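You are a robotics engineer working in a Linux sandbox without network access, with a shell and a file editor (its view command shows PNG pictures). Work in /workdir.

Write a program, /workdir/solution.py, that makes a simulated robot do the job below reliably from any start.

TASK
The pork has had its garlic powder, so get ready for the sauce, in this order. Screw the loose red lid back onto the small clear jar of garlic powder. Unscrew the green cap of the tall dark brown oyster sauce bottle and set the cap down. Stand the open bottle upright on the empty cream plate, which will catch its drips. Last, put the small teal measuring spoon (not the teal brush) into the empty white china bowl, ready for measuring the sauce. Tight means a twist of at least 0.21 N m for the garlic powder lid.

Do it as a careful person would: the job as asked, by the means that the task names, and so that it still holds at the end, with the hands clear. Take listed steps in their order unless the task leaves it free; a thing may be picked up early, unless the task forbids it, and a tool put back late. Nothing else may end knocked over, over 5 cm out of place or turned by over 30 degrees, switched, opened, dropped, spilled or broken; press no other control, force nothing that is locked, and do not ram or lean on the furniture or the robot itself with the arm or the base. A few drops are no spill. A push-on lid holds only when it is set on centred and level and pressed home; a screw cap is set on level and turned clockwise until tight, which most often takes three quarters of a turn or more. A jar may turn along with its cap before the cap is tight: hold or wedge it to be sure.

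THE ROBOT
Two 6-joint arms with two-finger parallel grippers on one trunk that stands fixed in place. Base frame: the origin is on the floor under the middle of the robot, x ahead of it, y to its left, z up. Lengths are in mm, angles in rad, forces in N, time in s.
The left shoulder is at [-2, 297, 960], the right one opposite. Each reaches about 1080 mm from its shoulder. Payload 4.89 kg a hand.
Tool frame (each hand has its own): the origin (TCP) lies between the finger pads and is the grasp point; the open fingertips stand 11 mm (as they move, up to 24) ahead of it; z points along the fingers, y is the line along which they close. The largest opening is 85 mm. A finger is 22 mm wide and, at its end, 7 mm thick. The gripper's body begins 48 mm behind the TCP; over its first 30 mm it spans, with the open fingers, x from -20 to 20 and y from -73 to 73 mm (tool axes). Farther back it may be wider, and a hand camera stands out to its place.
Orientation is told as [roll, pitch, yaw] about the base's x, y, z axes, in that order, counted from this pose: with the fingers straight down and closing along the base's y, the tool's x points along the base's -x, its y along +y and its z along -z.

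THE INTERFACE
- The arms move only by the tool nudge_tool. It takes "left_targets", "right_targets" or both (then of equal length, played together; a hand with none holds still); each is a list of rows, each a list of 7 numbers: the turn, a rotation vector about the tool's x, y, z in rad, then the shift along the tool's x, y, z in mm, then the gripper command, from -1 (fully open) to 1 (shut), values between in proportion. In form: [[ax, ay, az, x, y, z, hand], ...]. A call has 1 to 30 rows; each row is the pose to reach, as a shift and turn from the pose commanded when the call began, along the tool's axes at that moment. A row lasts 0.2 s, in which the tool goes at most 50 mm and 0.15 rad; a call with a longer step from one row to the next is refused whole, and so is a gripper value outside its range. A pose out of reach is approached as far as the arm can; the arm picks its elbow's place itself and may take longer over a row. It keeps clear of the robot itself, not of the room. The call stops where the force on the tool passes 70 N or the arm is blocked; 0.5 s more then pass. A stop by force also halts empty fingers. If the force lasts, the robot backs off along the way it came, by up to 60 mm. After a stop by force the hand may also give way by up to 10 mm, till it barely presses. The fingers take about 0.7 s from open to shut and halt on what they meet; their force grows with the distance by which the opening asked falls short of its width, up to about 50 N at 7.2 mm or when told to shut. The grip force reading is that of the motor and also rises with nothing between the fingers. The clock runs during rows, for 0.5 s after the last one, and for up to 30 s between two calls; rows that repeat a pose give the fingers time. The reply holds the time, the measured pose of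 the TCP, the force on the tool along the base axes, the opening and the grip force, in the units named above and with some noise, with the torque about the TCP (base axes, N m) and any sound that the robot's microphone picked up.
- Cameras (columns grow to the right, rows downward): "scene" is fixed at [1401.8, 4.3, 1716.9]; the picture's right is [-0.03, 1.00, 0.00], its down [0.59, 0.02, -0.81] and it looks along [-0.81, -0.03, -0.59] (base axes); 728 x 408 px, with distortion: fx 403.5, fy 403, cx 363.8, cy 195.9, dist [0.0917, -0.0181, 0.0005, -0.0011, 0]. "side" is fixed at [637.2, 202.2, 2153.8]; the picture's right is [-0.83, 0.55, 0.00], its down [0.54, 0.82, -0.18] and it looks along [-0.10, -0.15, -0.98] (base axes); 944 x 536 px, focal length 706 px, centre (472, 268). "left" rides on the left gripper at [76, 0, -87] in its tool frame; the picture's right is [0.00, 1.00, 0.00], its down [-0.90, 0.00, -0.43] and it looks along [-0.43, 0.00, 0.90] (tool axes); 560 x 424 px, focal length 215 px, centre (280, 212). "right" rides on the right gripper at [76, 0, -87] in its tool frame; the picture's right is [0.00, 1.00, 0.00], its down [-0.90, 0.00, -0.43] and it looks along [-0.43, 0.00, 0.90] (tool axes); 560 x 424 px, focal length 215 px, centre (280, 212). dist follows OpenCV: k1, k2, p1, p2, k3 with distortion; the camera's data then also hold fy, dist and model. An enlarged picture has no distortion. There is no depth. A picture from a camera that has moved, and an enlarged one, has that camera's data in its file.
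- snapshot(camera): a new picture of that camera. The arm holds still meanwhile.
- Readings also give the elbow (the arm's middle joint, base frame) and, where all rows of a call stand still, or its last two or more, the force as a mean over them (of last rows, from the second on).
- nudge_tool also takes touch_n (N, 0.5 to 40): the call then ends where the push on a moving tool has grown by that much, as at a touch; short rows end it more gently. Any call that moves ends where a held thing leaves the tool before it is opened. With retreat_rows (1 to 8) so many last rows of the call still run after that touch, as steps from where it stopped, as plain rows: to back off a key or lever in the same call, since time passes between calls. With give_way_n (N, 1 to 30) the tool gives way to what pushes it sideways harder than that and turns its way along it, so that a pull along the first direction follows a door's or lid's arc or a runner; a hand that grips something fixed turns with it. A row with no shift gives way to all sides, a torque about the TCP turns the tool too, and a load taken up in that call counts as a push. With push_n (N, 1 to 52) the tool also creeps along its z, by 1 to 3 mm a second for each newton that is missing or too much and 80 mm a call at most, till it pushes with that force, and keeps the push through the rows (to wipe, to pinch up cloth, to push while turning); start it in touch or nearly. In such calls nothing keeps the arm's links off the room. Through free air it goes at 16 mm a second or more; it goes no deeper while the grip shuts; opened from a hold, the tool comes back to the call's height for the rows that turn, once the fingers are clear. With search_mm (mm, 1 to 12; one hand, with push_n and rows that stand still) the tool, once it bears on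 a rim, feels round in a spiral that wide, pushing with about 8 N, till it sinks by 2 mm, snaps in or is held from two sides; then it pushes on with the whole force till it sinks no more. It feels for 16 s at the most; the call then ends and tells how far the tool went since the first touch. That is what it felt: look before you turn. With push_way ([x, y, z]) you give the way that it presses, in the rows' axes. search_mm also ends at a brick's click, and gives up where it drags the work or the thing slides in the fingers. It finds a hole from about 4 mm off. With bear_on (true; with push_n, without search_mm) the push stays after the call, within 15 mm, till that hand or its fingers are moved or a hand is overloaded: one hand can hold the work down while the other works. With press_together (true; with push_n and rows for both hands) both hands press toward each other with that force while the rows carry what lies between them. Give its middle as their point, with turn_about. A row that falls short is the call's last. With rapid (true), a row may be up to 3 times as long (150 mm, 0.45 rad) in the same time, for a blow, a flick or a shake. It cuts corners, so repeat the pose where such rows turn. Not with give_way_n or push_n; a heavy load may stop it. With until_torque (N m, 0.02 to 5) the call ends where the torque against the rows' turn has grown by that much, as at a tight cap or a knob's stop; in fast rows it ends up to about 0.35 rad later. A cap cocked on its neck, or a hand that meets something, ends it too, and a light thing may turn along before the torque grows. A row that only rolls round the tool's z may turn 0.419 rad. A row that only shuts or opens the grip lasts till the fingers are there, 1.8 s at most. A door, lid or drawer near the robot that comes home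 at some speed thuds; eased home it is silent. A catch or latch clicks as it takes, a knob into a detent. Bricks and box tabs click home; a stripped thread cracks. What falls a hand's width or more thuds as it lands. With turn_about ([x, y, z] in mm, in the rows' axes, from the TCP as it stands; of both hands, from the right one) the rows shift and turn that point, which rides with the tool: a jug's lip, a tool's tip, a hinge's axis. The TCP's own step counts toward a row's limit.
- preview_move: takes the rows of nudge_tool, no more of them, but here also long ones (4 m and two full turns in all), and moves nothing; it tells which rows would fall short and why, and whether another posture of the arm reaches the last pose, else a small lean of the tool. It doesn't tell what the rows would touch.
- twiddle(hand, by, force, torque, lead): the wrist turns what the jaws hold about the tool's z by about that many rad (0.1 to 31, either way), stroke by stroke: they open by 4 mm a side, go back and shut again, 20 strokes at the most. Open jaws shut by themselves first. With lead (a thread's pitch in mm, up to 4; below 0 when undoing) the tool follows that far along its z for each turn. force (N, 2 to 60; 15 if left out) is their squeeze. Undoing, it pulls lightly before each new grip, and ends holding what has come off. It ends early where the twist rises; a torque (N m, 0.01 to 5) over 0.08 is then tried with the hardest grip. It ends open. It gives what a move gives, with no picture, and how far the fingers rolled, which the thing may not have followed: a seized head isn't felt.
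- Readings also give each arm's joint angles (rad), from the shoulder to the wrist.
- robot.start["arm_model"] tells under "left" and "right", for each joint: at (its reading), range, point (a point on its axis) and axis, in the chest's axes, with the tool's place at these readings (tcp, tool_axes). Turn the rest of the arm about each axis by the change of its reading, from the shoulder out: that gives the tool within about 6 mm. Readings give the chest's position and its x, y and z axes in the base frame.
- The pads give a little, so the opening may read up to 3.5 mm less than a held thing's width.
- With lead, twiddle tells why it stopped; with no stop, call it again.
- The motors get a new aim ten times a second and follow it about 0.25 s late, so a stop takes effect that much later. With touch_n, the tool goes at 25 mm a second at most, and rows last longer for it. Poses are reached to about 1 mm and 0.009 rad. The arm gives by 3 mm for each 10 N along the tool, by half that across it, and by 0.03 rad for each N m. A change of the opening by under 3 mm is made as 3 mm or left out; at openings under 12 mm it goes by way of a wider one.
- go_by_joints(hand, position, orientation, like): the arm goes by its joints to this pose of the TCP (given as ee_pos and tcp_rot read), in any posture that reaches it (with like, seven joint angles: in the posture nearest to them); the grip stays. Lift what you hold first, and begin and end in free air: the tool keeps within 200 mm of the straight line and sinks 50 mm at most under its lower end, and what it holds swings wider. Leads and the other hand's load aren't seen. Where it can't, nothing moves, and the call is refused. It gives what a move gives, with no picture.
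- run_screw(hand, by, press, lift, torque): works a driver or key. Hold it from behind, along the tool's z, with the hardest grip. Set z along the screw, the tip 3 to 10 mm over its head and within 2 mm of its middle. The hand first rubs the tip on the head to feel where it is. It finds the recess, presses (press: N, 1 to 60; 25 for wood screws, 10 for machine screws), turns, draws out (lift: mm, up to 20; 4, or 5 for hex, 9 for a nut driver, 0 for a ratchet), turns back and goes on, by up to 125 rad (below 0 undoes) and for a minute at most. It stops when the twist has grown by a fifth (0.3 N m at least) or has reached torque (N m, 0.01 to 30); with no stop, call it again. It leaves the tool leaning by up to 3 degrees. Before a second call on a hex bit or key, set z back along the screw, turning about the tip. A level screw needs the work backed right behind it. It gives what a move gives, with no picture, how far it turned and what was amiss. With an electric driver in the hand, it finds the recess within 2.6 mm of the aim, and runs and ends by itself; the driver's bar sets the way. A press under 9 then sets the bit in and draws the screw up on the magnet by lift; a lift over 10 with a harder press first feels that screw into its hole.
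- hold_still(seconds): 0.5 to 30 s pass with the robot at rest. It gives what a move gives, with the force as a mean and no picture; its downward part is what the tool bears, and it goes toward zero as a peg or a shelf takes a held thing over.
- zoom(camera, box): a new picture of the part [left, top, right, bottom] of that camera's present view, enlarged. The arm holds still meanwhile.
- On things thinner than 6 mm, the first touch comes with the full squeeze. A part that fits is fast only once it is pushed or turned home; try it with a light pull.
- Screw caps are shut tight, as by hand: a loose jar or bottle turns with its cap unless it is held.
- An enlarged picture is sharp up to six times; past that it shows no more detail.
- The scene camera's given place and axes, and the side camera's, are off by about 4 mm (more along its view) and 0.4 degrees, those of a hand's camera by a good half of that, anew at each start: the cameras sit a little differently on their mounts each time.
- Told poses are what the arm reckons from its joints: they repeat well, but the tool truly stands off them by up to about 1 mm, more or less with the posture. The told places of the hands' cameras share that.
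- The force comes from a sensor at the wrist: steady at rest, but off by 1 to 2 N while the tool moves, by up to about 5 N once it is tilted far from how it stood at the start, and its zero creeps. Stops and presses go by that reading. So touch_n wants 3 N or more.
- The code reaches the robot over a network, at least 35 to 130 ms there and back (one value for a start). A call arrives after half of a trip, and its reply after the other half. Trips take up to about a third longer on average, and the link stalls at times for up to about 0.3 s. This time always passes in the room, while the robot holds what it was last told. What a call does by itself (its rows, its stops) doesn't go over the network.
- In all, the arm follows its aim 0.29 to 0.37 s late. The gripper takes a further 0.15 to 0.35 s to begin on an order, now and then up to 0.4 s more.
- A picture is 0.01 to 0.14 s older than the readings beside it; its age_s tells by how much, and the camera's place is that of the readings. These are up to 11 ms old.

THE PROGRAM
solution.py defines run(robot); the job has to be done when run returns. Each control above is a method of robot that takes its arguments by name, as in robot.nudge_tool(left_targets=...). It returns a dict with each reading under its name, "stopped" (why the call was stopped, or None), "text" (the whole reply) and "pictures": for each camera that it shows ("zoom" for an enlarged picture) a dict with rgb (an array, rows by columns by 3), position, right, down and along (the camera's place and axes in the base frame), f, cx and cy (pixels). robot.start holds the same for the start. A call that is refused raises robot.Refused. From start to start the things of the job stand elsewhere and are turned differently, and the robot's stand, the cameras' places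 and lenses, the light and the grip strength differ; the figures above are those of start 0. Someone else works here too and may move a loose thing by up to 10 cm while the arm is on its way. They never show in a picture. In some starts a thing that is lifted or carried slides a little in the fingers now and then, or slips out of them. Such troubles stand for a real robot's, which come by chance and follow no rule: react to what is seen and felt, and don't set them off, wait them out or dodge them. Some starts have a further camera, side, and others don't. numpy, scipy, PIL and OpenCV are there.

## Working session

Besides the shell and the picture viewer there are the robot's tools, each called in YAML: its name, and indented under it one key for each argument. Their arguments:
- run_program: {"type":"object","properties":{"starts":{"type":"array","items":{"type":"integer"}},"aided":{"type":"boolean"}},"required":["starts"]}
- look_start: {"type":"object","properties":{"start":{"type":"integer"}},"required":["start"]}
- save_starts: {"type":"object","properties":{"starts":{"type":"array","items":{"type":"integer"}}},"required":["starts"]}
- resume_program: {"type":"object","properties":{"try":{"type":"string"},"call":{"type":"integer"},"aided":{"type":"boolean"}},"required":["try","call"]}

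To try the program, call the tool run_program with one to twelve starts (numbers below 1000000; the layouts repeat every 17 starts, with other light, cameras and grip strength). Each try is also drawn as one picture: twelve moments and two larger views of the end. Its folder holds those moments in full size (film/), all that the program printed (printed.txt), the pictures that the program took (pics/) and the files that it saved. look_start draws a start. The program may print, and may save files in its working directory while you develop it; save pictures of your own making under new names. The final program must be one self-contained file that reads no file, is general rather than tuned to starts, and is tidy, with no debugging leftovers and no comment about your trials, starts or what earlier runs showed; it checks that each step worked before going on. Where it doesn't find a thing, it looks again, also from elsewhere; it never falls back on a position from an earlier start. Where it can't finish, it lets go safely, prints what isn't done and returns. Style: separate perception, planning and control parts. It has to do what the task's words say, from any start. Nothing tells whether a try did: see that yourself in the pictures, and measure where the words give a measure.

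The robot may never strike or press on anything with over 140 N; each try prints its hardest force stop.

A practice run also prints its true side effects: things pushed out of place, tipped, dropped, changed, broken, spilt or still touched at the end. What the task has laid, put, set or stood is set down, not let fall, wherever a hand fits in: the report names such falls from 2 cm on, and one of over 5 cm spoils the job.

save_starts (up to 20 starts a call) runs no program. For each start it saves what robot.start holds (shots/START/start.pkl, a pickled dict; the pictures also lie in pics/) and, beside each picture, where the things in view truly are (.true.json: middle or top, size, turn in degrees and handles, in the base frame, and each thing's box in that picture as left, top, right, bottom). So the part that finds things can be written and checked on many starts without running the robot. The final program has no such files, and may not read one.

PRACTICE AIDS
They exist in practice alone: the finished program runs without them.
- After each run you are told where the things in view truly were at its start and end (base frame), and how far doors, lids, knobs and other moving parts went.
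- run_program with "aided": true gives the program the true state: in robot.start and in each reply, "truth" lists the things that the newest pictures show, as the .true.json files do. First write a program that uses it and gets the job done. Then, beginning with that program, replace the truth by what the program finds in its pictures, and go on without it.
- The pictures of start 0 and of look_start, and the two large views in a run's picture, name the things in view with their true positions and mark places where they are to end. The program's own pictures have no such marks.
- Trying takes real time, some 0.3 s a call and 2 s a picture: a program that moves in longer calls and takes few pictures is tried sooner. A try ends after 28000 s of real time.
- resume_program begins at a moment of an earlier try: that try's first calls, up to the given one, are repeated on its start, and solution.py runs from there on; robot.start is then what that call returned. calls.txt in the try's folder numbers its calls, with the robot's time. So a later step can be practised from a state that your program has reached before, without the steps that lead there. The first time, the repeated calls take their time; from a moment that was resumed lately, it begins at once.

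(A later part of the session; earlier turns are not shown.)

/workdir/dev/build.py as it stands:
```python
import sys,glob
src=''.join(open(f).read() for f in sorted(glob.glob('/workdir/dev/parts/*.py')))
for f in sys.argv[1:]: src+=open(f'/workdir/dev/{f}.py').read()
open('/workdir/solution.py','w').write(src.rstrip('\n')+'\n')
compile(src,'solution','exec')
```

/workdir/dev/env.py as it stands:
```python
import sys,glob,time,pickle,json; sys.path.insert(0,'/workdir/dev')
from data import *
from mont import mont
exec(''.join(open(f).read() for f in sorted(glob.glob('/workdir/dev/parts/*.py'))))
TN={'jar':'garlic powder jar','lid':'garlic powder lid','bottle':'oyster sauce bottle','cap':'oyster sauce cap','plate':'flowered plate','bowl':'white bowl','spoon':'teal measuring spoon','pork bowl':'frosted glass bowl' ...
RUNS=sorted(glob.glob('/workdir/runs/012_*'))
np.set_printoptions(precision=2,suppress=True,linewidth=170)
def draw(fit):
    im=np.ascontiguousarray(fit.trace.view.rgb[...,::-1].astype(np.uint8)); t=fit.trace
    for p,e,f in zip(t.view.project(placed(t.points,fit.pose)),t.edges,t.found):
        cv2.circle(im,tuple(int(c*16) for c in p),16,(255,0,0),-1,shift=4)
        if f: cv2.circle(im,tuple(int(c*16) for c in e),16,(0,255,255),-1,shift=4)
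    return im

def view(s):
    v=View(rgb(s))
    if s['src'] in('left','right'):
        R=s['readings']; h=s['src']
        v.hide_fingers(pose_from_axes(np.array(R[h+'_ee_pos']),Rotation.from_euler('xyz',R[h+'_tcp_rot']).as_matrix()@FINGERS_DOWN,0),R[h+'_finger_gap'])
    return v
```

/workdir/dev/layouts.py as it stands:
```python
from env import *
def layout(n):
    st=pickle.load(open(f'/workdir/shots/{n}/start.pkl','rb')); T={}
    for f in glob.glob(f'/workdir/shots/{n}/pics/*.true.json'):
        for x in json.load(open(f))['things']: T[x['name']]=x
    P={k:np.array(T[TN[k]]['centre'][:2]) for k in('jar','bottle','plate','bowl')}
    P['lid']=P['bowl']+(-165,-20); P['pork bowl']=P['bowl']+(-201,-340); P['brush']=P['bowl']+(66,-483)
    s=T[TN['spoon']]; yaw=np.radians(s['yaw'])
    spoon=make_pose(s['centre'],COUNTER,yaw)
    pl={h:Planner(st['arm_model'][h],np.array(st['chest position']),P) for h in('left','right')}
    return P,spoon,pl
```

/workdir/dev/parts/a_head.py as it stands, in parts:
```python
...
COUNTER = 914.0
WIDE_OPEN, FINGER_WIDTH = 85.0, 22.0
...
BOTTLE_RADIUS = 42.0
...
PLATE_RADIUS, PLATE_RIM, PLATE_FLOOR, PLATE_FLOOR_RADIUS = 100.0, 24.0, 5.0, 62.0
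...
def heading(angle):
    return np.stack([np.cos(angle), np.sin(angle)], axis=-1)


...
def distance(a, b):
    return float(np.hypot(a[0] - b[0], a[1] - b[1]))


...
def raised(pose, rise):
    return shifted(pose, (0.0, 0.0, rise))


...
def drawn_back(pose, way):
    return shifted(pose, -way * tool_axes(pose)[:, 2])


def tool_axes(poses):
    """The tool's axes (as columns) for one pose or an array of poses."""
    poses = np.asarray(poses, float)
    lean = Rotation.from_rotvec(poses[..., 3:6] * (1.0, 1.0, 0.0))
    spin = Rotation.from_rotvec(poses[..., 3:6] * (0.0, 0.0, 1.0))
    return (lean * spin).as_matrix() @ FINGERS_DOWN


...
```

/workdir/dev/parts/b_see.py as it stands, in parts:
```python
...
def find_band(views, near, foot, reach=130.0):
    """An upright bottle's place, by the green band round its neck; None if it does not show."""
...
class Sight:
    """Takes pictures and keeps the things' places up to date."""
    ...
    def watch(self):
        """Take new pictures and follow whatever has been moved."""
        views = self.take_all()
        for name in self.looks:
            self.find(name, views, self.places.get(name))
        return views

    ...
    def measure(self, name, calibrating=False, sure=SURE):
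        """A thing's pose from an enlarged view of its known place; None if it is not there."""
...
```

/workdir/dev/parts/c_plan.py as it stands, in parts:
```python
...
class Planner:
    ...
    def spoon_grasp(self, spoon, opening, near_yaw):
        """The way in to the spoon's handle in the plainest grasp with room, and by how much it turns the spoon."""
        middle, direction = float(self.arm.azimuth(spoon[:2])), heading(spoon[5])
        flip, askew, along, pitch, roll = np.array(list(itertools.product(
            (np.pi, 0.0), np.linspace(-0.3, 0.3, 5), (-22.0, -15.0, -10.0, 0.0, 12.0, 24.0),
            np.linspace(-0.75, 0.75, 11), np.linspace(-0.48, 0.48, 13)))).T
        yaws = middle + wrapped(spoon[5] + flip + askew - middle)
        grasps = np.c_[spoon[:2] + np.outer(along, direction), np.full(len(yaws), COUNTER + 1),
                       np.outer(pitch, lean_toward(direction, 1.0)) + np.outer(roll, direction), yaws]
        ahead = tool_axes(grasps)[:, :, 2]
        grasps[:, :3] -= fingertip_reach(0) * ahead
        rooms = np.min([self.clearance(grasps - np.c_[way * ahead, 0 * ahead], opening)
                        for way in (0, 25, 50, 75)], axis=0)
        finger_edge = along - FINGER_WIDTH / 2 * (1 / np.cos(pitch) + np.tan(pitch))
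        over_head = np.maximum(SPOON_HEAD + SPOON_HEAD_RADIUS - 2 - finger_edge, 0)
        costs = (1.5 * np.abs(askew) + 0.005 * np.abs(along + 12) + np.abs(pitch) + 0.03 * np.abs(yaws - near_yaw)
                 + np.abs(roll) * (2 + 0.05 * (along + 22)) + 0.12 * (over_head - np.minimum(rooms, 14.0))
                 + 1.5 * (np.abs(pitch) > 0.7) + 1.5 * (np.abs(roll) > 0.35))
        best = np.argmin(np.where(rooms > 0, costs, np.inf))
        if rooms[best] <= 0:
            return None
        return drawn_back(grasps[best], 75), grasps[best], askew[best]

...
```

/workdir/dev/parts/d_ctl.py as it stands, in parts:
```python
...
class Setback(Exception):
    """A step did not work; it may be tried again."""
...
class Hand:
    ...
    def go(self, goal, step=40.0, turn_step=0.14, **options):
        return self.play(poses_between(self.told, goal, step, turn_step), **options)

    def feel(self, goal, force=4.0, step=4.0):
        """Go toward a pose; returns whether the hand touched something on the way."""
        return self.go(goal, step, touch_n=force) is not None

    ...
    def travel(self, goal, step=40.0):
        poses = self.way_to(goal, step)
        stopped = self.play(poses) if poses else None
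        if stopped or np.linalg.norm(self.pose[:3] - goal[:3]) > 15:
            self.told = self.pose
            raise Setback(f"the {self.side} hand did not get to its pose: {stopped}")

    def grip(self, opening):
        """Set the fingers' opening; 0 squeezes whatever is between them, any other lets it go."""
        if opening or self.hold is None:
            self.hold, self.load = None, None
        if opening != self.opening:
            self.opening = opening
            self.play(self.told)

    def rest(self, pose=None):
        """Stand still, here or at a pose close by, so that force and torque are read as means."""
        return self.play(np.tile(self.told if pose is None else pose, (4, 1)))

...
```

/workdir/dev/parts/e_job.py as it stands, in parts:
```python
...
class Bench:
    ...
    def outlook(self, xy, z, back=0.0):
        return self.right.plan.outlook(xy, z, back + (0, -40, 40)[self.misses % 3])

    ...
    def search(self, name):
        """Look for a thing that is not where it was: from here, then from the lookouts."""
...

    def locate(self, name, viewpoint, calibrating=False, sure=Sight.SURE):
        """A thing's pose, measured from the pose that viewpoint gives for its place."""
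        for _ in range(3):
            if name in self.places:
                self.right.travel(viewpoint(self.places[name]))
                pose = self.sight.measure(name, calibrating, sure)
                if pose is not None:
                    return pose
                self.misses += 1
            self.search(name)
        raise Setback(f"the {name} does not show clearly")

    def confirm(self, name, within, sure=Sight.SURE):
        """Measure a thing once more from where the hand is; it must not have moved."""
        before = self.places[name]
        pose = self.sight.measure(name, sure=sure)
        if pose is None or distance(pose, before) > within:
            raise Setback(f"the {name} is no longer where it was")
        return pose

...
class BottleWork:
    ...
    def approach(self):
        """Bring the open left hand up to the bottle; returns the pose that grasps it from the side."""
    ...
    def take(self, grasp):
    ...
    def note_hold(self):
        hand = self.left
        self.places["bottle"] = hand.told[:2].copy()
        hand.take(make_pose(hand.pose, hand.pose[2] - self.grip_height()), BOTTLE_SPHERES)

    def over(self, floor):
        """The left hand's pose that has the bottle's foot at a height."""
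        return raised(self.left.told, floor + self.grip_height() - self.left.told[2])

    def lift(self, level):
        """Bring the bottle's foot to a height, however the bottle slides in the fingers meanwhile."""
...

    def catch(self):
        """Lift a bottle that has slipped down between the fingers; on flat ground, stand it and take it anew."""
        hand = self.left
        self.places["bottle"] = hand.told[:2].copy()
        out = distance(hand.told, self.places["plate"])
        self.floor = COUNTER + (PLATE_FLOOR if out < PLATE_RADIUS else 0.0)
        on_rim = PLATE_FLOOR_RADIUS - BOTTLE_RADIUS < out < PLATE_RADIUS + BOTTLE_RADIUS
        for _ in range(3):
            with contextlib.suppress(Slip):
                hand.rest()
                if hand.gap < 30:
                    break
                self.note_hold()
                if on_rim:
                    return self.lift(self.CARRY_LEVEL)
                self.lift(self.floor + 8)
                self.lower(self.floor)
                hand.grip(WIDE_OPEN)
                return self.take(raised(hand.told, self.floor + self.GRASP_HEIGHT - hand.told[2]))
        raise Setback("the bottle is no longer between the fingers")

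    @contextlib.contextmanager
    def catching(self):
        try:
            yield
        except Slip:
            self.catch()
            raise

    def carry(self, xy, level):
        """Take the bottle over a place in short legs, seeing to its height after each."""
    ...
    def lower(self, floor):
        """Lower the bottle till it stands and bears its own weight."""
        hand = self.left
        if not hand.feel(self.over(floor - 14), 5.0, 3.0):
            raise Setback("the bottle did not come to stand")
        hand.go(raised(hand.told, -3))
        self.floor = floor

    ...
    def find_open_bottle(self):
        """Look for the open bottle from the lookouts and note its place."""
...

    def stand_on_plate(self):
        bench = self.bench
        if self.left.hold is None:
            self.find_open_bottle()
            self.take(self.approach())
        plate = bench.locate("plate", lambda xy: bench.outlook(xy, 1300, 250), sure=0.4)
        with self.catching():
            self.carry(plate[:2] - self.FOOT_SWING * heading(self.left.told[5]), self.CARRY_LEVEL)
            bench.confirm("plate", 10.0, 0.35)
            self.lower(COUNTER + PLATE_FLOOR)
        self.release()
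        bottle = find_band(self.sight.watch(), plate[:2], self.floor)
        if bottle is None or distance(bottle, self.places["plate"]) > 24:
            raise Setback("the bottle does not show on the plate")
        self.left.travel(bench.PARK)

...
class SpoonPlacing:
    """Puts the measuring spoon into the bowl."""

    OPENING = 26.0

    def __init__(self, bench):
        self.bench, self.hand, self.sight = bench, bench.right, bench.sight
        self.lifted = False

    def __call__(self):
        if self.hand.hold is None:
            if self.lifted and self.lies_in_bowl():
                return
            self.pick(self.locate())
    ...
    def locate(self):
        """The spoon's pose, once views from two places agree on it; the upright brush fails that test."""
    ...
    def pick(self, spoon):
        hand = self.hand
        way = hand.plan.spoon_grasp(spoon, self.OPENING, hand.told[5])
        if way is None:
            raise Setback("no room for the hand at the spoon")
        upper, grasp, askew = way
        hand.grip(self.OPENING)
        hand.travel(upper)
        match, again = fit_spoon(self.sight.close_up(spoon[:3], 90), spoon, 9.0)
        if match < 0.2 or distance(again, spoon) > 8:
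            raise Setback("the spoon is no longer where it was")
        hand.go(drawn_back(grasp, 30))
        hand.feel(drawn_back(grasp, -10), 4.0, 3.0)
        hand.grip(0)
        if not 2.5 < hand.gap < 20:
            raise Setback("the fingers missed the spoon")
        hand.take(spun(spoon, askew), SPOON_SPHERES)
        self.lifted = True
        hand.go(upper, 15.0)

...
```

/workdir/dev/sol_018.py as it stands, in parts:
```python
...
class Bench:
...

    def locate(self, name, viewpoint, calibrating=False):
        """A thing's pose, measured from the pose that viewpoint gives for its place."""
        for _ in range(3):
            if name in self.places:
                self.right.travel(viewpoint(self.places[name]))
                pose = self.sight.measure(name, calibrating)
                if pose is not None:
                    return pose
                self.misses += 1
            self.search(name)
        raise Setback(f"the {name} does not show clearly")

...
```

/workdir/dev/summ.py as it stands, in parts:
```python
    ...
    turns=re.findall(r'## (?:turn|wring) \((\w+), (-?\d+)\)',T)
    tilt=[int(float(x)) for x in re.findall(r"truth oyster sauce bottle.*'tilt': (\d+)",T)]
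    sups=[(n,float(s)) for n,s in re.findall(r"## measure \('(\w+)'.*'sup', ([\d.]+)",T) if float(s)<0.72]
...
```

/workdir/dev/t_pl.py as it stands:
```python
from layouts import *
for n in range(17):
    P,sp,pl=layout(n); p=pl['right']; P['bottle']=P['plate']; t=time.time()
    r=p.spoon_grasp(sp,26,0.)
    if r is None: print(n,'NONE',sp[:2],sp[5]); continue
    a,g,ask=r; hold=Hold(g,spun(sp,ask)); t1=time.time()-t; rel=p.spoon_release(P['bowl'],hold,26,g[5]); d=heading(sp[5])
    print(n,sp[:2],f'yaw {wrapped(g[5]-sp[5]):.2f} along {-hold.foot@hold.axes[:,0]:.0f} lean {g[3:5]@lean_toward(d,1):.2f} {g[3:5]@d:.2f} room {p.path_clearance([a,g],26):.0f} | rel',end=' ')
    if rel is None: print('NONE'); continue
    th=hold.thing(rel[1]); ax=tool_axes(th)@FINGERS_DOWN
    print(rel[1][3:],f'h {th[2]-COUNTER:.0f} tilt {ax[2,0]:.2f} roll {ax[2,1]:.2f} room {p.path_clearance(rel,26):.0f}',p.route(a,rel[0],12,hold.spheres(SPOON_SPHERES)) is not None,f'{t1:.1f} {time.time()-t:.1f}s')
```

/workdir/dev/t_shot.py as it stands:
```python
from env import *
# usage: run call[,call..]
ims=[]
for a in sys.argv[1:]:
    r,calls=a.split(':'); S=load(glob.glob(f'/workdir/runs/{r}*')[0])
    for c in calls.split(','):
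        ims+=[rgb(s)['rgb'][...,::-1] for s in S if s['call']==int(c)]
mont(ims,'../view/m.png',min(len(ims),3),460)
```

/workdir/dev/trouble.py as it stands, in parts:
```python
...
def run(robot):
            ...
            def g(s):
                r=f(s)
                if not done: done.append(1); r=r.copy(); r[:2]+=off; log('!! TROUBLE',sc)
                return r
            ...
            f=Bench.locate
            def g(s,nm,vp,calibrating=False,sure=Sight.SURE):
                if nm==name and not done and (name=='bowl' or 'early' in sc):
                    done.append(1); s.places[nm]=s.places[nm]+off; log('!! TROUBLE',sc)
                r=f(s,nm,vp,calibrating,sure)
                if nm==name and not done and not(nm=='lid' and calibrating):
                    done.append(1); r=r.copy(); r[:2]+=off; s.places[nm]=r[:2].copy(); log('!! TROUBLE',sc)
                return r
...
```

```bash
cd /workdir && f(){ echo == $1; grep -v "egg roll" runs/$1/log.txt | awk -v a="[$2]" -v b="[$3]" 'index($0,a){f=1} index($0,b){f=0} f' | grep -v snapshot | cut -c1-200 | sed -e 's/ T\[[^]]*\]//' -e "s/'mount.*//" -e 's/truth oyster sauce//'; }; f 021_start70 98 118; f 021_start69 116 130; f 021_start68 100 110; f 021_start80 91 99;  cd dev; python3 t_shot.py 021_start70:103,104,105,108,113,119
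```

```text
== 021_start70
  [98] t170.8 l n2 p[632.2 46.9 1140.3] r[-0.002 -1.126 -0.427] F[0.3 -0.8 -11.7] g68.0/48.8   
!! TROUBLE ['bottle', '125', 'slip'] 146.29047200962822 110.49403274928038
      bottle [632.0, 47.0, 1100.0] -> [656.0, 58.0, 1065.0] {'yaw': 98.0, 'tilt': 10}
     truth flowered plate [750.0, 130.0, 926.0] -> [761.0, 138.0, 926.0] {'yaw': 92.0, 'tilt': 0}
  [99] t172.8 l n3 p[659.8 67.5 1149.3] r[-0.051 -1.14 -0.384] F[-2.0 -3.9 10.8] g54.3/49.5   
!! SETBACK artificial
  [100] t174.3 l n4 p[659.8 67.5 1149.3] r[-0.049 -1.14 -0.384] F[-2.2 -3.7 11.0] g54.3/49.3   
      bottle [656.0, 58.0, 1065.0] -> [662.0, 67.0, 1092.0] {'yaw': 98.0, 'tilt': 3}
     truth flowered plate [761.0, 138.0, 926.0] -> [768.0, 144.0, 931.0] {'yaw': 90.0, 'tilt': 6}
  [101] t175.9 l n4 p[661.3 68.8 1179.8] r[-0.003 -1.122 -0.422] F[0.7 -0.8 -12.2] g52.9/40.4   
      bottle [662.0, 67.0, 1092.0] -> [662.0, 67.0, 1096.0] {'yaw': 98.0, 'tilt': 3}
  [102] t176.8 l n1 p[661.3 68.2 1184.3] r[-0.002 -1.124 -0.424] F[0.7 -0.5 -12.7] g52.9/41.4   
  [103] t178.0 r n2 p[570.1 26.6 1299.8] r[-0.004 -0.25 0.52] F[-0.8 0.6 0.0] g85.3/0.0   
  [104] zoom right measure plate
## measure ('plate', None, 'sup', 0.1, 'truth', ([768., 144., 933.]), 
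## search ('plate', ([766.87, 151.01]), ([768., 144., 933.]))
  [108] t180.3 r n2 p[517.0 4.6 1299.3] r[-0.002 -0.251 0.529] F[0.0 0.8 0.4] g85.3/0.1   
  [109] zoom right measure plate
## measure ('plate', None, 'sup', 0.21, 'truth', ([769., 144., 933.]), 
## search ('plate', ([767.45, 150.59]), ([768., 144., 933.]))
  [113] t182.4 r n2 p[551.8 24.2 1299.5] r[-0.002 -0.248 0.529] F[-0.3 0.5 -0.2] g85.3/0.1   
  [114] zoom right measure plate
## measure ('plate', None, 'sup', 0.2, 'truth', ([768., 144., 933.]), 
## search ('plate', ([767.13, 150.61]), ([768., 144., 933.]))
!! SETBACK the plate does not show clearly
== 021_start69
  [116] zoom right watch 
## locate (([ 788.15, -178.53,  914.  ,    0.  ,    0.  ,    0.04]), ([ 788., -178.,  917.]), ([ 393., -170.]))
## spoon_grasp (([ 776.99, -186.51,  937.52,    0.31,    0.16,    0.04]), (0.0), 13.69549851865591)
  [117] t199.2 r n1 p[783.9 -177.4 1110.5] r[-0.004 -0.25 0.143] F[-0.3 0.2 0.1] g25.9/0.0   
  [118] t201.0 r n5 p[789.1 -210.4 1009.1] r[0.319 0.145 0.057] F[0.4 -0.2 -0.7] g25.9/0.0   
  [119] zoom right spoon_grasp 
  [120] t202.3 r n2 p[782.1 -196.9 966.8] r[0.319 0.145 0.057] F[0.0 0.1 -0.2] g25.9/0.1   
  [121] t205.1 r n14 p[777.9 -189.4 943.6] r[0.318 0.143 0.057] F[0.6 -0.6 1.3] g25.9/0.1 {'touch_n': 4.0} row 11 (right hand): touch 
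  [122] t207.3 r n1 p[778.8 -190.1 947.4] r[0.319 0.143 0.058] F[0.6 -0.3 1.3] g0.0/49.2  row 1 (right hand): the held thing left the tool 
!! SETBACK what the right hand held has slipped out
  [123] t208.7 r n1 p[778.8 -189.9 946.7] r[0.319 0.143 0.058] F[0.9 -0.3 -0.5] g18.1/0.0   
  [124] t210.3 r n4 p[786.3 -205.4 994.4] r[0.319 0.143 0.058] F[0.0 0.3 -0.8] g18.1/0.1   
  [125] t212.5 r n1 p[786.2 -205.4 994.3] r[0.319 0.143 0.058] F[0.2 -0.2 -0.9] g84.8/0.1   
  [129] t215.2 r n5 p[827.9 -171.2 1109.7] r[0.002 -0.25 0.143] F[0.1 0.1 -0.2] g84.8/0.1   
== 021_start68
  [100] t174.6 l n2 p[579.8 117.4 1139.4] r[0.004 -1.123 -0.405] F[0.1 -2.0 -11.9] g68.0/54.1   
!! TROUBLE ['bottle', '175', 'slip'] 204.55482136178986 171.0174558056711
      bottle [581.0, 118.0, 1100.0] -> [625.0, 119.0, 1065.0] {'yaw': -14.0, 'tilt': 9}
  [101] t175.8 l n3 p[600.7 132.9 1147.6] r[-0.012 -1.136 -0.398] F[-1.1 -1.1 3.0] g36.0/3.2  row 3 (left hand): the held thing left the tool 
!! SETBACK artificial
      bottle [625.0, 119.0, 1065.0] -> [630.0, 118.0, 1066.0] {'yaw': -15.0, 'tilt': 11}
  [102] t176.6 l n4 p[598.8 132.2 1150.3] r[0.003 -1.139 -0.41] F[-0.6 -1.4 1.7] g0.0/47.1  row 1 (left hand): the held thing left the tool 
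!! SETBACK what the left hand held has slipped out
  [103] t178.1 l n4 p[598.7 132.3 1150.4] r[0.004 -1.14 -0.412] F[-0.5 -1.4 1.1] g0.0/46.9   
!! SETBACK the bottle is no longer between the fingers
      bottle [630.0, 118.0, 1066.0] -> [631.0, 121.0, 1065.0] {'yaw': -16.0, 'tilt': 11}
  [104] t180.0 l n1 p[597.9 132.7 1150.4] r[0.004 -1.14 -0.412] F[-0.7 -1.9 2.8] g17.9/0.1   
      bottle [631.0, 121.0, 1065.0] -> [601.0, 124.0, 1061.0] {'yaw': -16.0, 'tilt': 0}
  [105] t182.3 l n8 p[508.5 171.5 1194.0] r[0.004 -1.14 -0.41] F[0.7 -1.5 1.3] g17.9/0.0   
  [106] t183.9 r n4 p[559.3 -58.7 1289.5] r[0.002 -0.304 0.6] F[-0.5 1.3 -0.5] g85.2/0.0   
## find_band (([601.62, 120.23]), ([ 601.,  124., 1061.]))
== 021_start80
  [91] t153.7 l n2 p[518.6 90.5 1139.3] r[0.0 -1.131 -0.391] F[-1.3 0.1 -11.9] g68.2/59.9   
!! TROUBLE ['bottle', '210', 'slip'] 229.08502514854501 196.79242049837197
      bottle [519.0, 90.0, 1101.0] -> [540.0, 106.0, 1064.0] {'yaw': 36.0, 'tilt': 5}
  [92] t155.7 l n3 p[543.0 110.4 1141.6] r[-0.005 -1.134 -0.387] F[-2.4 -1.4 1.6] g55.8/59.7  row 3 (left hand): the held thing left the tool 
!! SETBACK artificial
  [93] t157.2 l n4 p[542.9 110.4 1141.6] r[-0.005 -1.134 -0.387] F[-1.8 -1.5 1.7] g55.8/59.5   
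  [94] t158.3 l n7 p[542.5 110.0 1141.6] r[0.0 -1.136 -0.391] F[-1.9 -0.9 2.0] g55.8/59.4 {'touch_n': 5.0} row 3 (left hand): touch 
  [95] t159.2 l n1 p[542.9 110.3 1141.6] r[-0.005 -1.136 -0.389] F[-3.0 -1.0 8.6] g55.8/60.0   
      bottle [540.0, 106.0, 1064.0] -> [529.0, 97.0, 1061.0] {'yaw': 34.0, 'tilt': 1}
  [96] t161.0 l n1 p[542.6 109.7 1141.5] r[-0.002 -1.136 -0.389] F[-1.3 -1.8 1.1] g84.6/1.0   
  [97] t162.2 l n8 p[542.8 110.1 1139.3] r[-0.009 -1.138 -0.384] F[-1.1 -2.0 0.7] g85.0/0.7 {'touch_n': 6.0} row 3 (left hand): touch 
!! SETBACK the fingers touched something on the way to the bottle
      bottle [530.0, 98.0, 1061.0] -> [528.0, 95.0, 1061.0] {'yaw': 33.0, 'tilt': 0}
  [98] t164.4 l n8 p[451.3 149.6 1185.1] r[-0.009 -1.135 -0.382] F[-0.7 0.0 1.6] g84.6/0.1   
```

View /workdir/view/m.png

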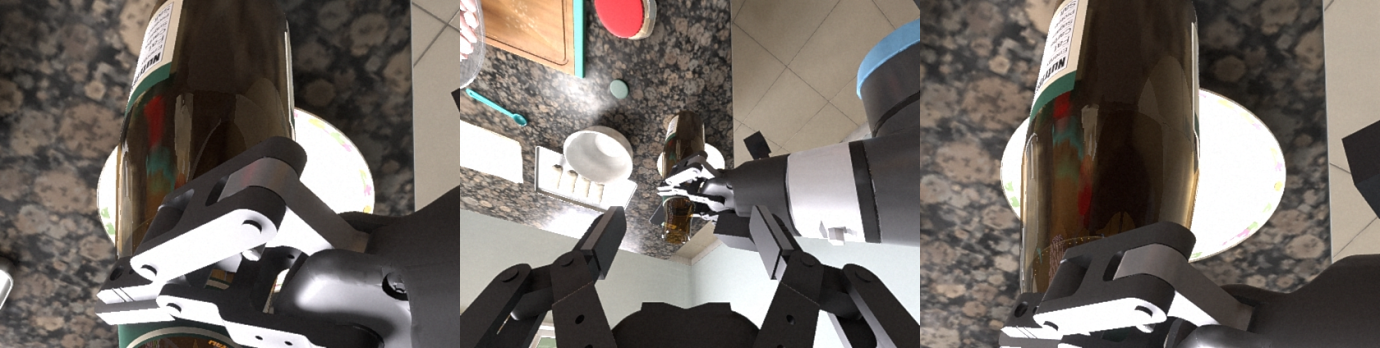

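```bash
cd /workdir/dev && python3 - <<'E'
p='/workdir/dev/parts/e_job.py'; s=open(p).read()
old=s[s.index("    def catch(self):"):s.index("    @contextlib.contextmanager")]
new='''    def catch(self):
        """Lift a slipped bottle back to where it last hung; on flat ground, stand it there and take it anew."""
        hand, xy = self.left, self.places["bottle"]
        out = distance(xy, self.places["plate"])
        self.floor = COUNTER + (PLATE_FLOOR if out < PLATE_RADIUS else 0.0)
        over_rim = PLATE_FLOOR_RADIUS - BOTTLE_RADIUS < out < PLATE_RADIUS + BOTTLE_RADIUS + 10
        for _ in range(3):
            with contextlib.suppress(Slip):
                hand.rest()
                if hand.gap < 30:
                    break
                self.note_hold()
                hand.go(np.r_[xy, self.over(self.CARRY_LEVEL if over_rim else self.floor + 18)[2:]], 12.0)
                if over_rim:
                    return self.lift(self.CARRY_LEVEL)
                self.lower(self.floor)
                hand.grip(WIDE_OPEN)
                return self.take(raised(hand.told, self.floor + self.GRASP_HEIGHT - hand.told[2]))
        raise Setback("the bottle is no longer between the fingers")

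'''
s=s.replace(old,new)
old=s[s.index("    def stand_on_plate(self):"):s.index("            bench.confirm(\"plate\"")]
new='''    def find_plate(self):
        """The plate's place, from the fixed cameras too where the bottle hides it from the hand's."""
        for _ in range(2):
            self.right.travel(self.bench.outlook(self.places["plate"], 1300, 250))
            if self.sight.measure("plate", sure=0.4) is not None:
                break
            self.bench.search("plate")
        return self.places["plate"]

    def stand_on_plate(self):
        bench = self.bench
        if self.left.hold is None:
            self.find_open_bottle()
            self.take(self.approach())
        plate = self.find_plate()
        with self.catching():
            self.carry(plate - self.FOOT_SWING * heading(self.left.told[5]), self.CARRY_LEVEL)
'''
s=s.replace(old,new)
s=s.replace("find_band(self.sight.watch(), plate[:2], self.floor)","find_band(self.sight.watch(), plate, self.floor)")
old="""        hand.feel(drawn_back(grasp, -10), 4.0, 3.0)
"""
new="""        hand.feel(drawn_back(grasp, -10), 4.0, 3.0)
        hand.go(raised(hand.told, -self.FINGER_TRAVEL * abs(tool_axes(grasp)[2, 1])))
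"""
assert old in s; s=s.replace(old,new)
s=s.replace("    OPENING = 26.0\n","    OPENING = 26.0\n    FINGER_TRAVEL = 7.0  # closing at a slant, the lower finger would rise off the counter by a share of this\n")
s=s.replace("def locate(self, name, viewpoint, calibrating=False, sure=Sight.SURE):","def locate(self, name, viewpoint, calibrating=False):")
s=s.replace("self.sight.measure(name, calibrating, sure)","self.sight.measure(name, calibrating)")
open(p,'w').write(s)
p='/workdir/dev/parts/c_plan.py'; s=open(p).read()
s=s.replace("(2 + 0.05 * (along + 22))","(2 + 0.12 * (along + 22))"); open(p,'w').write(s)
s=open('trouble.py').read()
s=s.replace("def g(s,nm,vp,calibrating=False,sure=Sight.SURE):","def g(s,nm,vp,calibrating=False):").replace("r=f(s,nm,vp,calibrating,sure)","r=f(s,nm,vp,calibrating)")
import re
s=re.sub(r"SCEN=\{.*\}\n","SCEN={0:'bottle 175 slip',1:'bottle 135 slip',2:'bottle 125 slip',3:'bottle 110 slip',4:'bottle 95 slip',5:'bottle 145 slip',6:'bottle 125 slip',7:'bottle 135 silent',8:'bottle 125 silent',9:'bottle 110 silent',10:'bottle 55 slip',12:'bottle 210 slip',11:'',13:'',14:'',15:'',16:''}\n",s)
open('trouble.py','w').write(s)
E
python3 build.py hooks dev_run; python3 t_pl.py | cut -c1-66; python3 build.py hooks dev_run trouble; cd ..; f(){ echo == $1; grep -v "egg roll" runs/$1/log.txt | awk -v a="[$2]" -v b="[$3]" 'index($0,a){f=1} index($0,b){f=0} f' | grep -v snapshot | cut -c1-200 | sed -e 's/ T\[[^]]*\]//' -e "s/'mount.*//" -e 's/truth oyster sauce//'; }; f 021_start77 99 114; f 021_start75 92 106
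```

```text
0 [ 854. -283.] yaw -2.84 along 11 lean 0.00 0.00 room 17 | rel [ 
1 [ 788. -178.] yaw 0.00 along -18 lean -0.15 0.32 room 13 | rel [
2 [ 857. -357.] yaw -3.14 along -10 lean 0.00 0.00 room 14 | rel [
3 [ 875. -309.] yaw -3.14 along -10 lean 0.00 0.00 room 29 | rel [
4 [ 817. -381.] yaw 0.00 along -22 lean -0.00 -0.16 room 19 | rel 
5 [ 785. -318.] yaw 0.00 along -19 lean 0.15 -0.00 room 16 | rel [
6 [ 809. -294.] yaw -0.15 along -28 lean 0.60 -0.08 room 11 | rel 
7 [ 925. -284.] yaw -3.14 along -22 lean -0.00 -0.08 room 14 | rel
8 [ 809. -388.] yaw -0.15 along -28 lean 0.60 -0.08 room 6 | rel [
9 [ 813. -224.] yaw -3.14 along -20 lean 0.45 0.00 room 19 | rel [
10 [ 837. -384.] yaw -3.14 along -20 lean 0.45 0.00 room 15 | rel 
11 [ 855. -370.] yaw -3.14 along 12 lean 0.00 0.00 room 16 | rel [
12 [ 763. -263.] yaw -3.14 along -28 lean 0.60 -0.24 room 12 | rel
13 [ 964. -324.] yaw -3.14 along -22 lean -0.00 0.16 room 47 | rel
14 [ 890. -293.] yaw 0.00 along -15 lean 0.00 0.00 room 18 | rel [
15 [ 858. -246.] yaw 0.00 along 0 lean 0.00 0.00 room 18 | rel [ 0
16 [ 805. -301.] yaw 2.99 along 37 lean -0.60 0.00 room 10 | rel [
== 021_start77
  [99] t167.7 l n2 p[630.0 154.3 1141.4] r[0.003 -1.122 -0.256] F[2.1 -0.1 -11.6] g67.8/56.3   
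      bottle [632.0, 154.0, 1101.0] -> [660.0, 173.0, 1101.0] {'yaw': -11.0, 'tilt': 5}
  [100] t168.9 l n2 p[658.3 173.5 1141.1] r[0.003 -1.122 -0.255] F[1.9 -0.4 -11.9] g67.8/57.1   
!! TROUBLE ['bottle', '90', 'silent'] 106.50096825581893 72.4006730741829
      bottle [660.0, 173.0, 1101.0] -> [671.0, 188.0, 1072.0] {'yaw': 5.0, 'tilt': 8}
     truth flowered plate [750.0, 230.0, 926.0] -> [747.0, 234.0, 948.0] {'yaw': 94.0, 'tilt': 25}
  [101] t170.9 l n3 p[685.1 192.2 1145.5] r[-0.016 -1.133 -0.239] F[1.4 -1.9 0.6] g54.7/57.1  row 3 (left hand): the held thing left the tool 
      bottle [671.0, 188.0, 1072.0] -> [671.0, 197.0, 1104.0] {'yaw': 3.0, 'tilt': 1}
     truth flowered plate [747.0, 234.0, 948.0] -> [757.0, 233.0, 926.0] {'yaw': 84.0, 'tilt': 0}
  [102] t173.2 l n4 p[685.7 192.9 1182.3] r[-0.019 -1.133 -0.236] F[3.0 0.3 -11.9] g52.5/56.3   
      bottle [671.0, 197.0, 1104.0] -> [672.0, 197.0, 1110.0] {'yaw': 3.0, 'tilt': 1}
  [103] t174.1 l n1 p[685.9 192.9 1188.6] r[-0.018 -1.133 -0.237] F[3.1 -0.1 -12.2] g52.5/56.2   
      bottle [672.0, 197.0, 1110.0] -> [699.0, 216.0, 1110.0] {'yaw': 3.0, 'tilt': 1}
  [104] t175.2 l n2 p[713.5 212.1 1188.8] r[-0.019 -1.133 -0.235] F[3.0 -0.1 -11.7] g51.8/56.3   
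      bottle [699.0, 216.0, 1110.0] -> [728.0, 235.0, 1112.0] {'yaw': 3.0, 'tilt': 1}
  [105] t176.3 l n2 p[742.4 231.2 1191.0] r[-0.017 -1.133 -0.238] F[2.6 -0.5 -11.8] g51.8/56.7   
  [106] zoom right measure plate
## measure ('plate', ([757.84, 231.92, 914.  ,   0.  ,   0.  ,   0.  ]), 'sup', 0.8, 'truth', ([757., 233., 926.]), 
      bottle [728.0, 235.0, 1112.0] -> [730.0, 234.0, 1067.0] {'yaw': 3.0, 'tilt': 2}
  [107] t180.6 l n17 p[742.5 230.2 1146.6] r[-0.012 -1.133 -0.243] F[3.8 0.1 -8.6] g51.8/54.5 {'touch_n': 5.0} row 17 (left hand): touch 
  [108] t181.6 l n1 p[742.5 230.2 1146.5] r[-0.01 -1.133 -0.243] F[4.7 0.0 -1.0] g51.8/55.0   
      bottle [730.0, 234.0, 1067.0] -> [736.0, 233.0, 1066.0] {'yaw': 3.0, 'tilt': 0}
  [109] t184.3 l n1 p[742.6 230.3 1146.6] r[-0.012 -1.133 -0.243] F[2.5 -0.3 2.0] g85.1/0.1   
  [110] t186.3 l n6 p[641.5 257.2 1192.3] r[-0.014 -1.133 -0.241] F[3.1 0.3 2.2] g85.1/0.1   
## watch {'bottle': [744.0, 231.0], 'jar': [507.0, -5.0], 'plate': [758.0, 232.0], 'bowl': [824.0, 9.0], 'pork bowl': [622.0, -333.0], 'cap': [662.0, -11.0]}
## find_band (([733.4 , 229.12]), ([ 736.,  233., 1066.]))
!! SETBACK the bottle does not show on the plate
== 021_start75
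  [92] zoom right measure plate
## measure ('plate', ([800.57, 178.96, 914.  ,   0.  ,   0.  ,   0.  ]), 'sup', 0.85, 'truth', ([800., 180., 926.]), 
      bottle [605.0, 18.0, 1061.0] -> [605.0, 19.0, 1104.0] {'yaw': 139.0, 'tilt': 1}
  [93] t162.9 l n4 p[605.0 19.7 1143.3] r[-0.007 -1.124 -0.248] F[-0.5 1.3 -11.6] g68.0/45.1   
      bottle [605.0, 19.0, 1104.0] -> [633.0, 41.0, 1104.0] {'yaw': 139.0, 'tilt': 2}
  [94] t164.2 l n2 p[632.2 42.3 1143.4] r[-0.009 -1.124 -0.248] F[-1.0 1.5 -10.8] g68.0/44.9   
      bottle [633.0, 41.0, 1104.0] -> [660.0, 64.0, 1103.0] {'yaw': 139.0, 'tilt': 2}
  [95] t165.4 l n2 p[659.1 65.6 1143.2] r[-0.009 -1.124 -0.248] F[0.0 1.1 -11.4] g68.0/44.7   
!! TROUBLE ['bottle', '150', 'silent'] 180.8115586466711 145.3658635395706
      bottle [660.0, 64.0, 1103.0] -> [680.0, 80.0, 1063.0] {'yaw': 139.0, 'tilt': 4}
  [96] t166.7 l n3 p[682.9 85.3 1148.0] r[-0.005 -1.126 -0.251] F[-0.4 0.5 2.4] g52.8/45.3  row 3 (left hand): the held thing left the tool 
      bottle [680.0, 80.0, 1063.0] -> [680.0, 80.0, 1108.0] {'yaw': 139.0, 'tilt': 4}
  [97] t168.3 l n4 p[682.1 85.4 1193.4] r[-0.01 -1.135 -0.248] F[-0.7 1.3 -11.4] g52.4/45.4   
      bottle [680.0, 80.0, 1108.0] -> [708.0, 104.0, 1109.0] {'yaw': 139.0, 'tilt': 3}
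  [98] t169.5 l n2 p[709.6 108.4 1194.1] r[-0.023 -1.128 -0.237] F[-0.8 1.1 -11.2] g52.4/44.9   
      bottle [708.0, 104.0, 1109.0] -> [736.0, 127.0, 1109.0] {'yaw': 139.0, 'tilt': 3}
  [99] t170.7 l n2 p[737.0 131.4 1193.7] r[-0.021 -1.128 -0.238] F[-0.7 0.9 -11.4] g52.4/44.5   
      bottle [736.0, 127.0, 1109.0] -> [763.0, 150.0, 1109.0] {'yaw': 139.0, 'tilt': 3}
  [100] t171.9 l n2 p[763.7 154.7 1193.9] r[-0.021 -1.128 -0.239] F[-0.6 1.2 -10.6] g52.4/44.1   
      bottle [763.0, 150.0, 1109.0] -> [789.0, 172.0, 1108.0] {'yaw': 139.0, 'tilt': 3}
  [101] t173.2 l n2 p[790.5 177.2 1193.5] r[-0.023 -1.128 -0.237] F[-0.8 1.0 -11.5] g52.4/44.4   
  [102] zoom right measure plate
## measure ('plate', ([800.53, 179.11, 914.  ,   0.  ,   0.  ,   0.  ]), 'sup', 0.84, 'truth', ([800., 180., 926.]), 
      bottle [790.0, 173.0, 1108.0] -> [790.0, 173.0, 1068.0] {'yaw': 139.0, 'tilt': 3}
  [103] t177.3 l n17 p[791.0 177.6 1153.3] r[-0.026 -1.131 -0.234] F[-0.4 0.0 -7.2] g52.4/44.5 {'touch_n': 5.0} row 17 (left hand): touch 
  [104] t178.3 l n1 p[790.6 176.7 1153.1] r[-0.017 -1.131 -0.241] F[-0.1 0.1 -0.7] g52.4/44.1   
      bottle [790.0, 172.0, 1068.0] -> [790.0, 164.0, 1066.0] {'yaw': 138.0, 'tilt': 0}
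  [105] t181.2 l n1 p[789.9 177.0 1153.6] r[-0.019 -1.129 -0.239] F[-0.6 1.4 3.2] g84.8/0.1   
```

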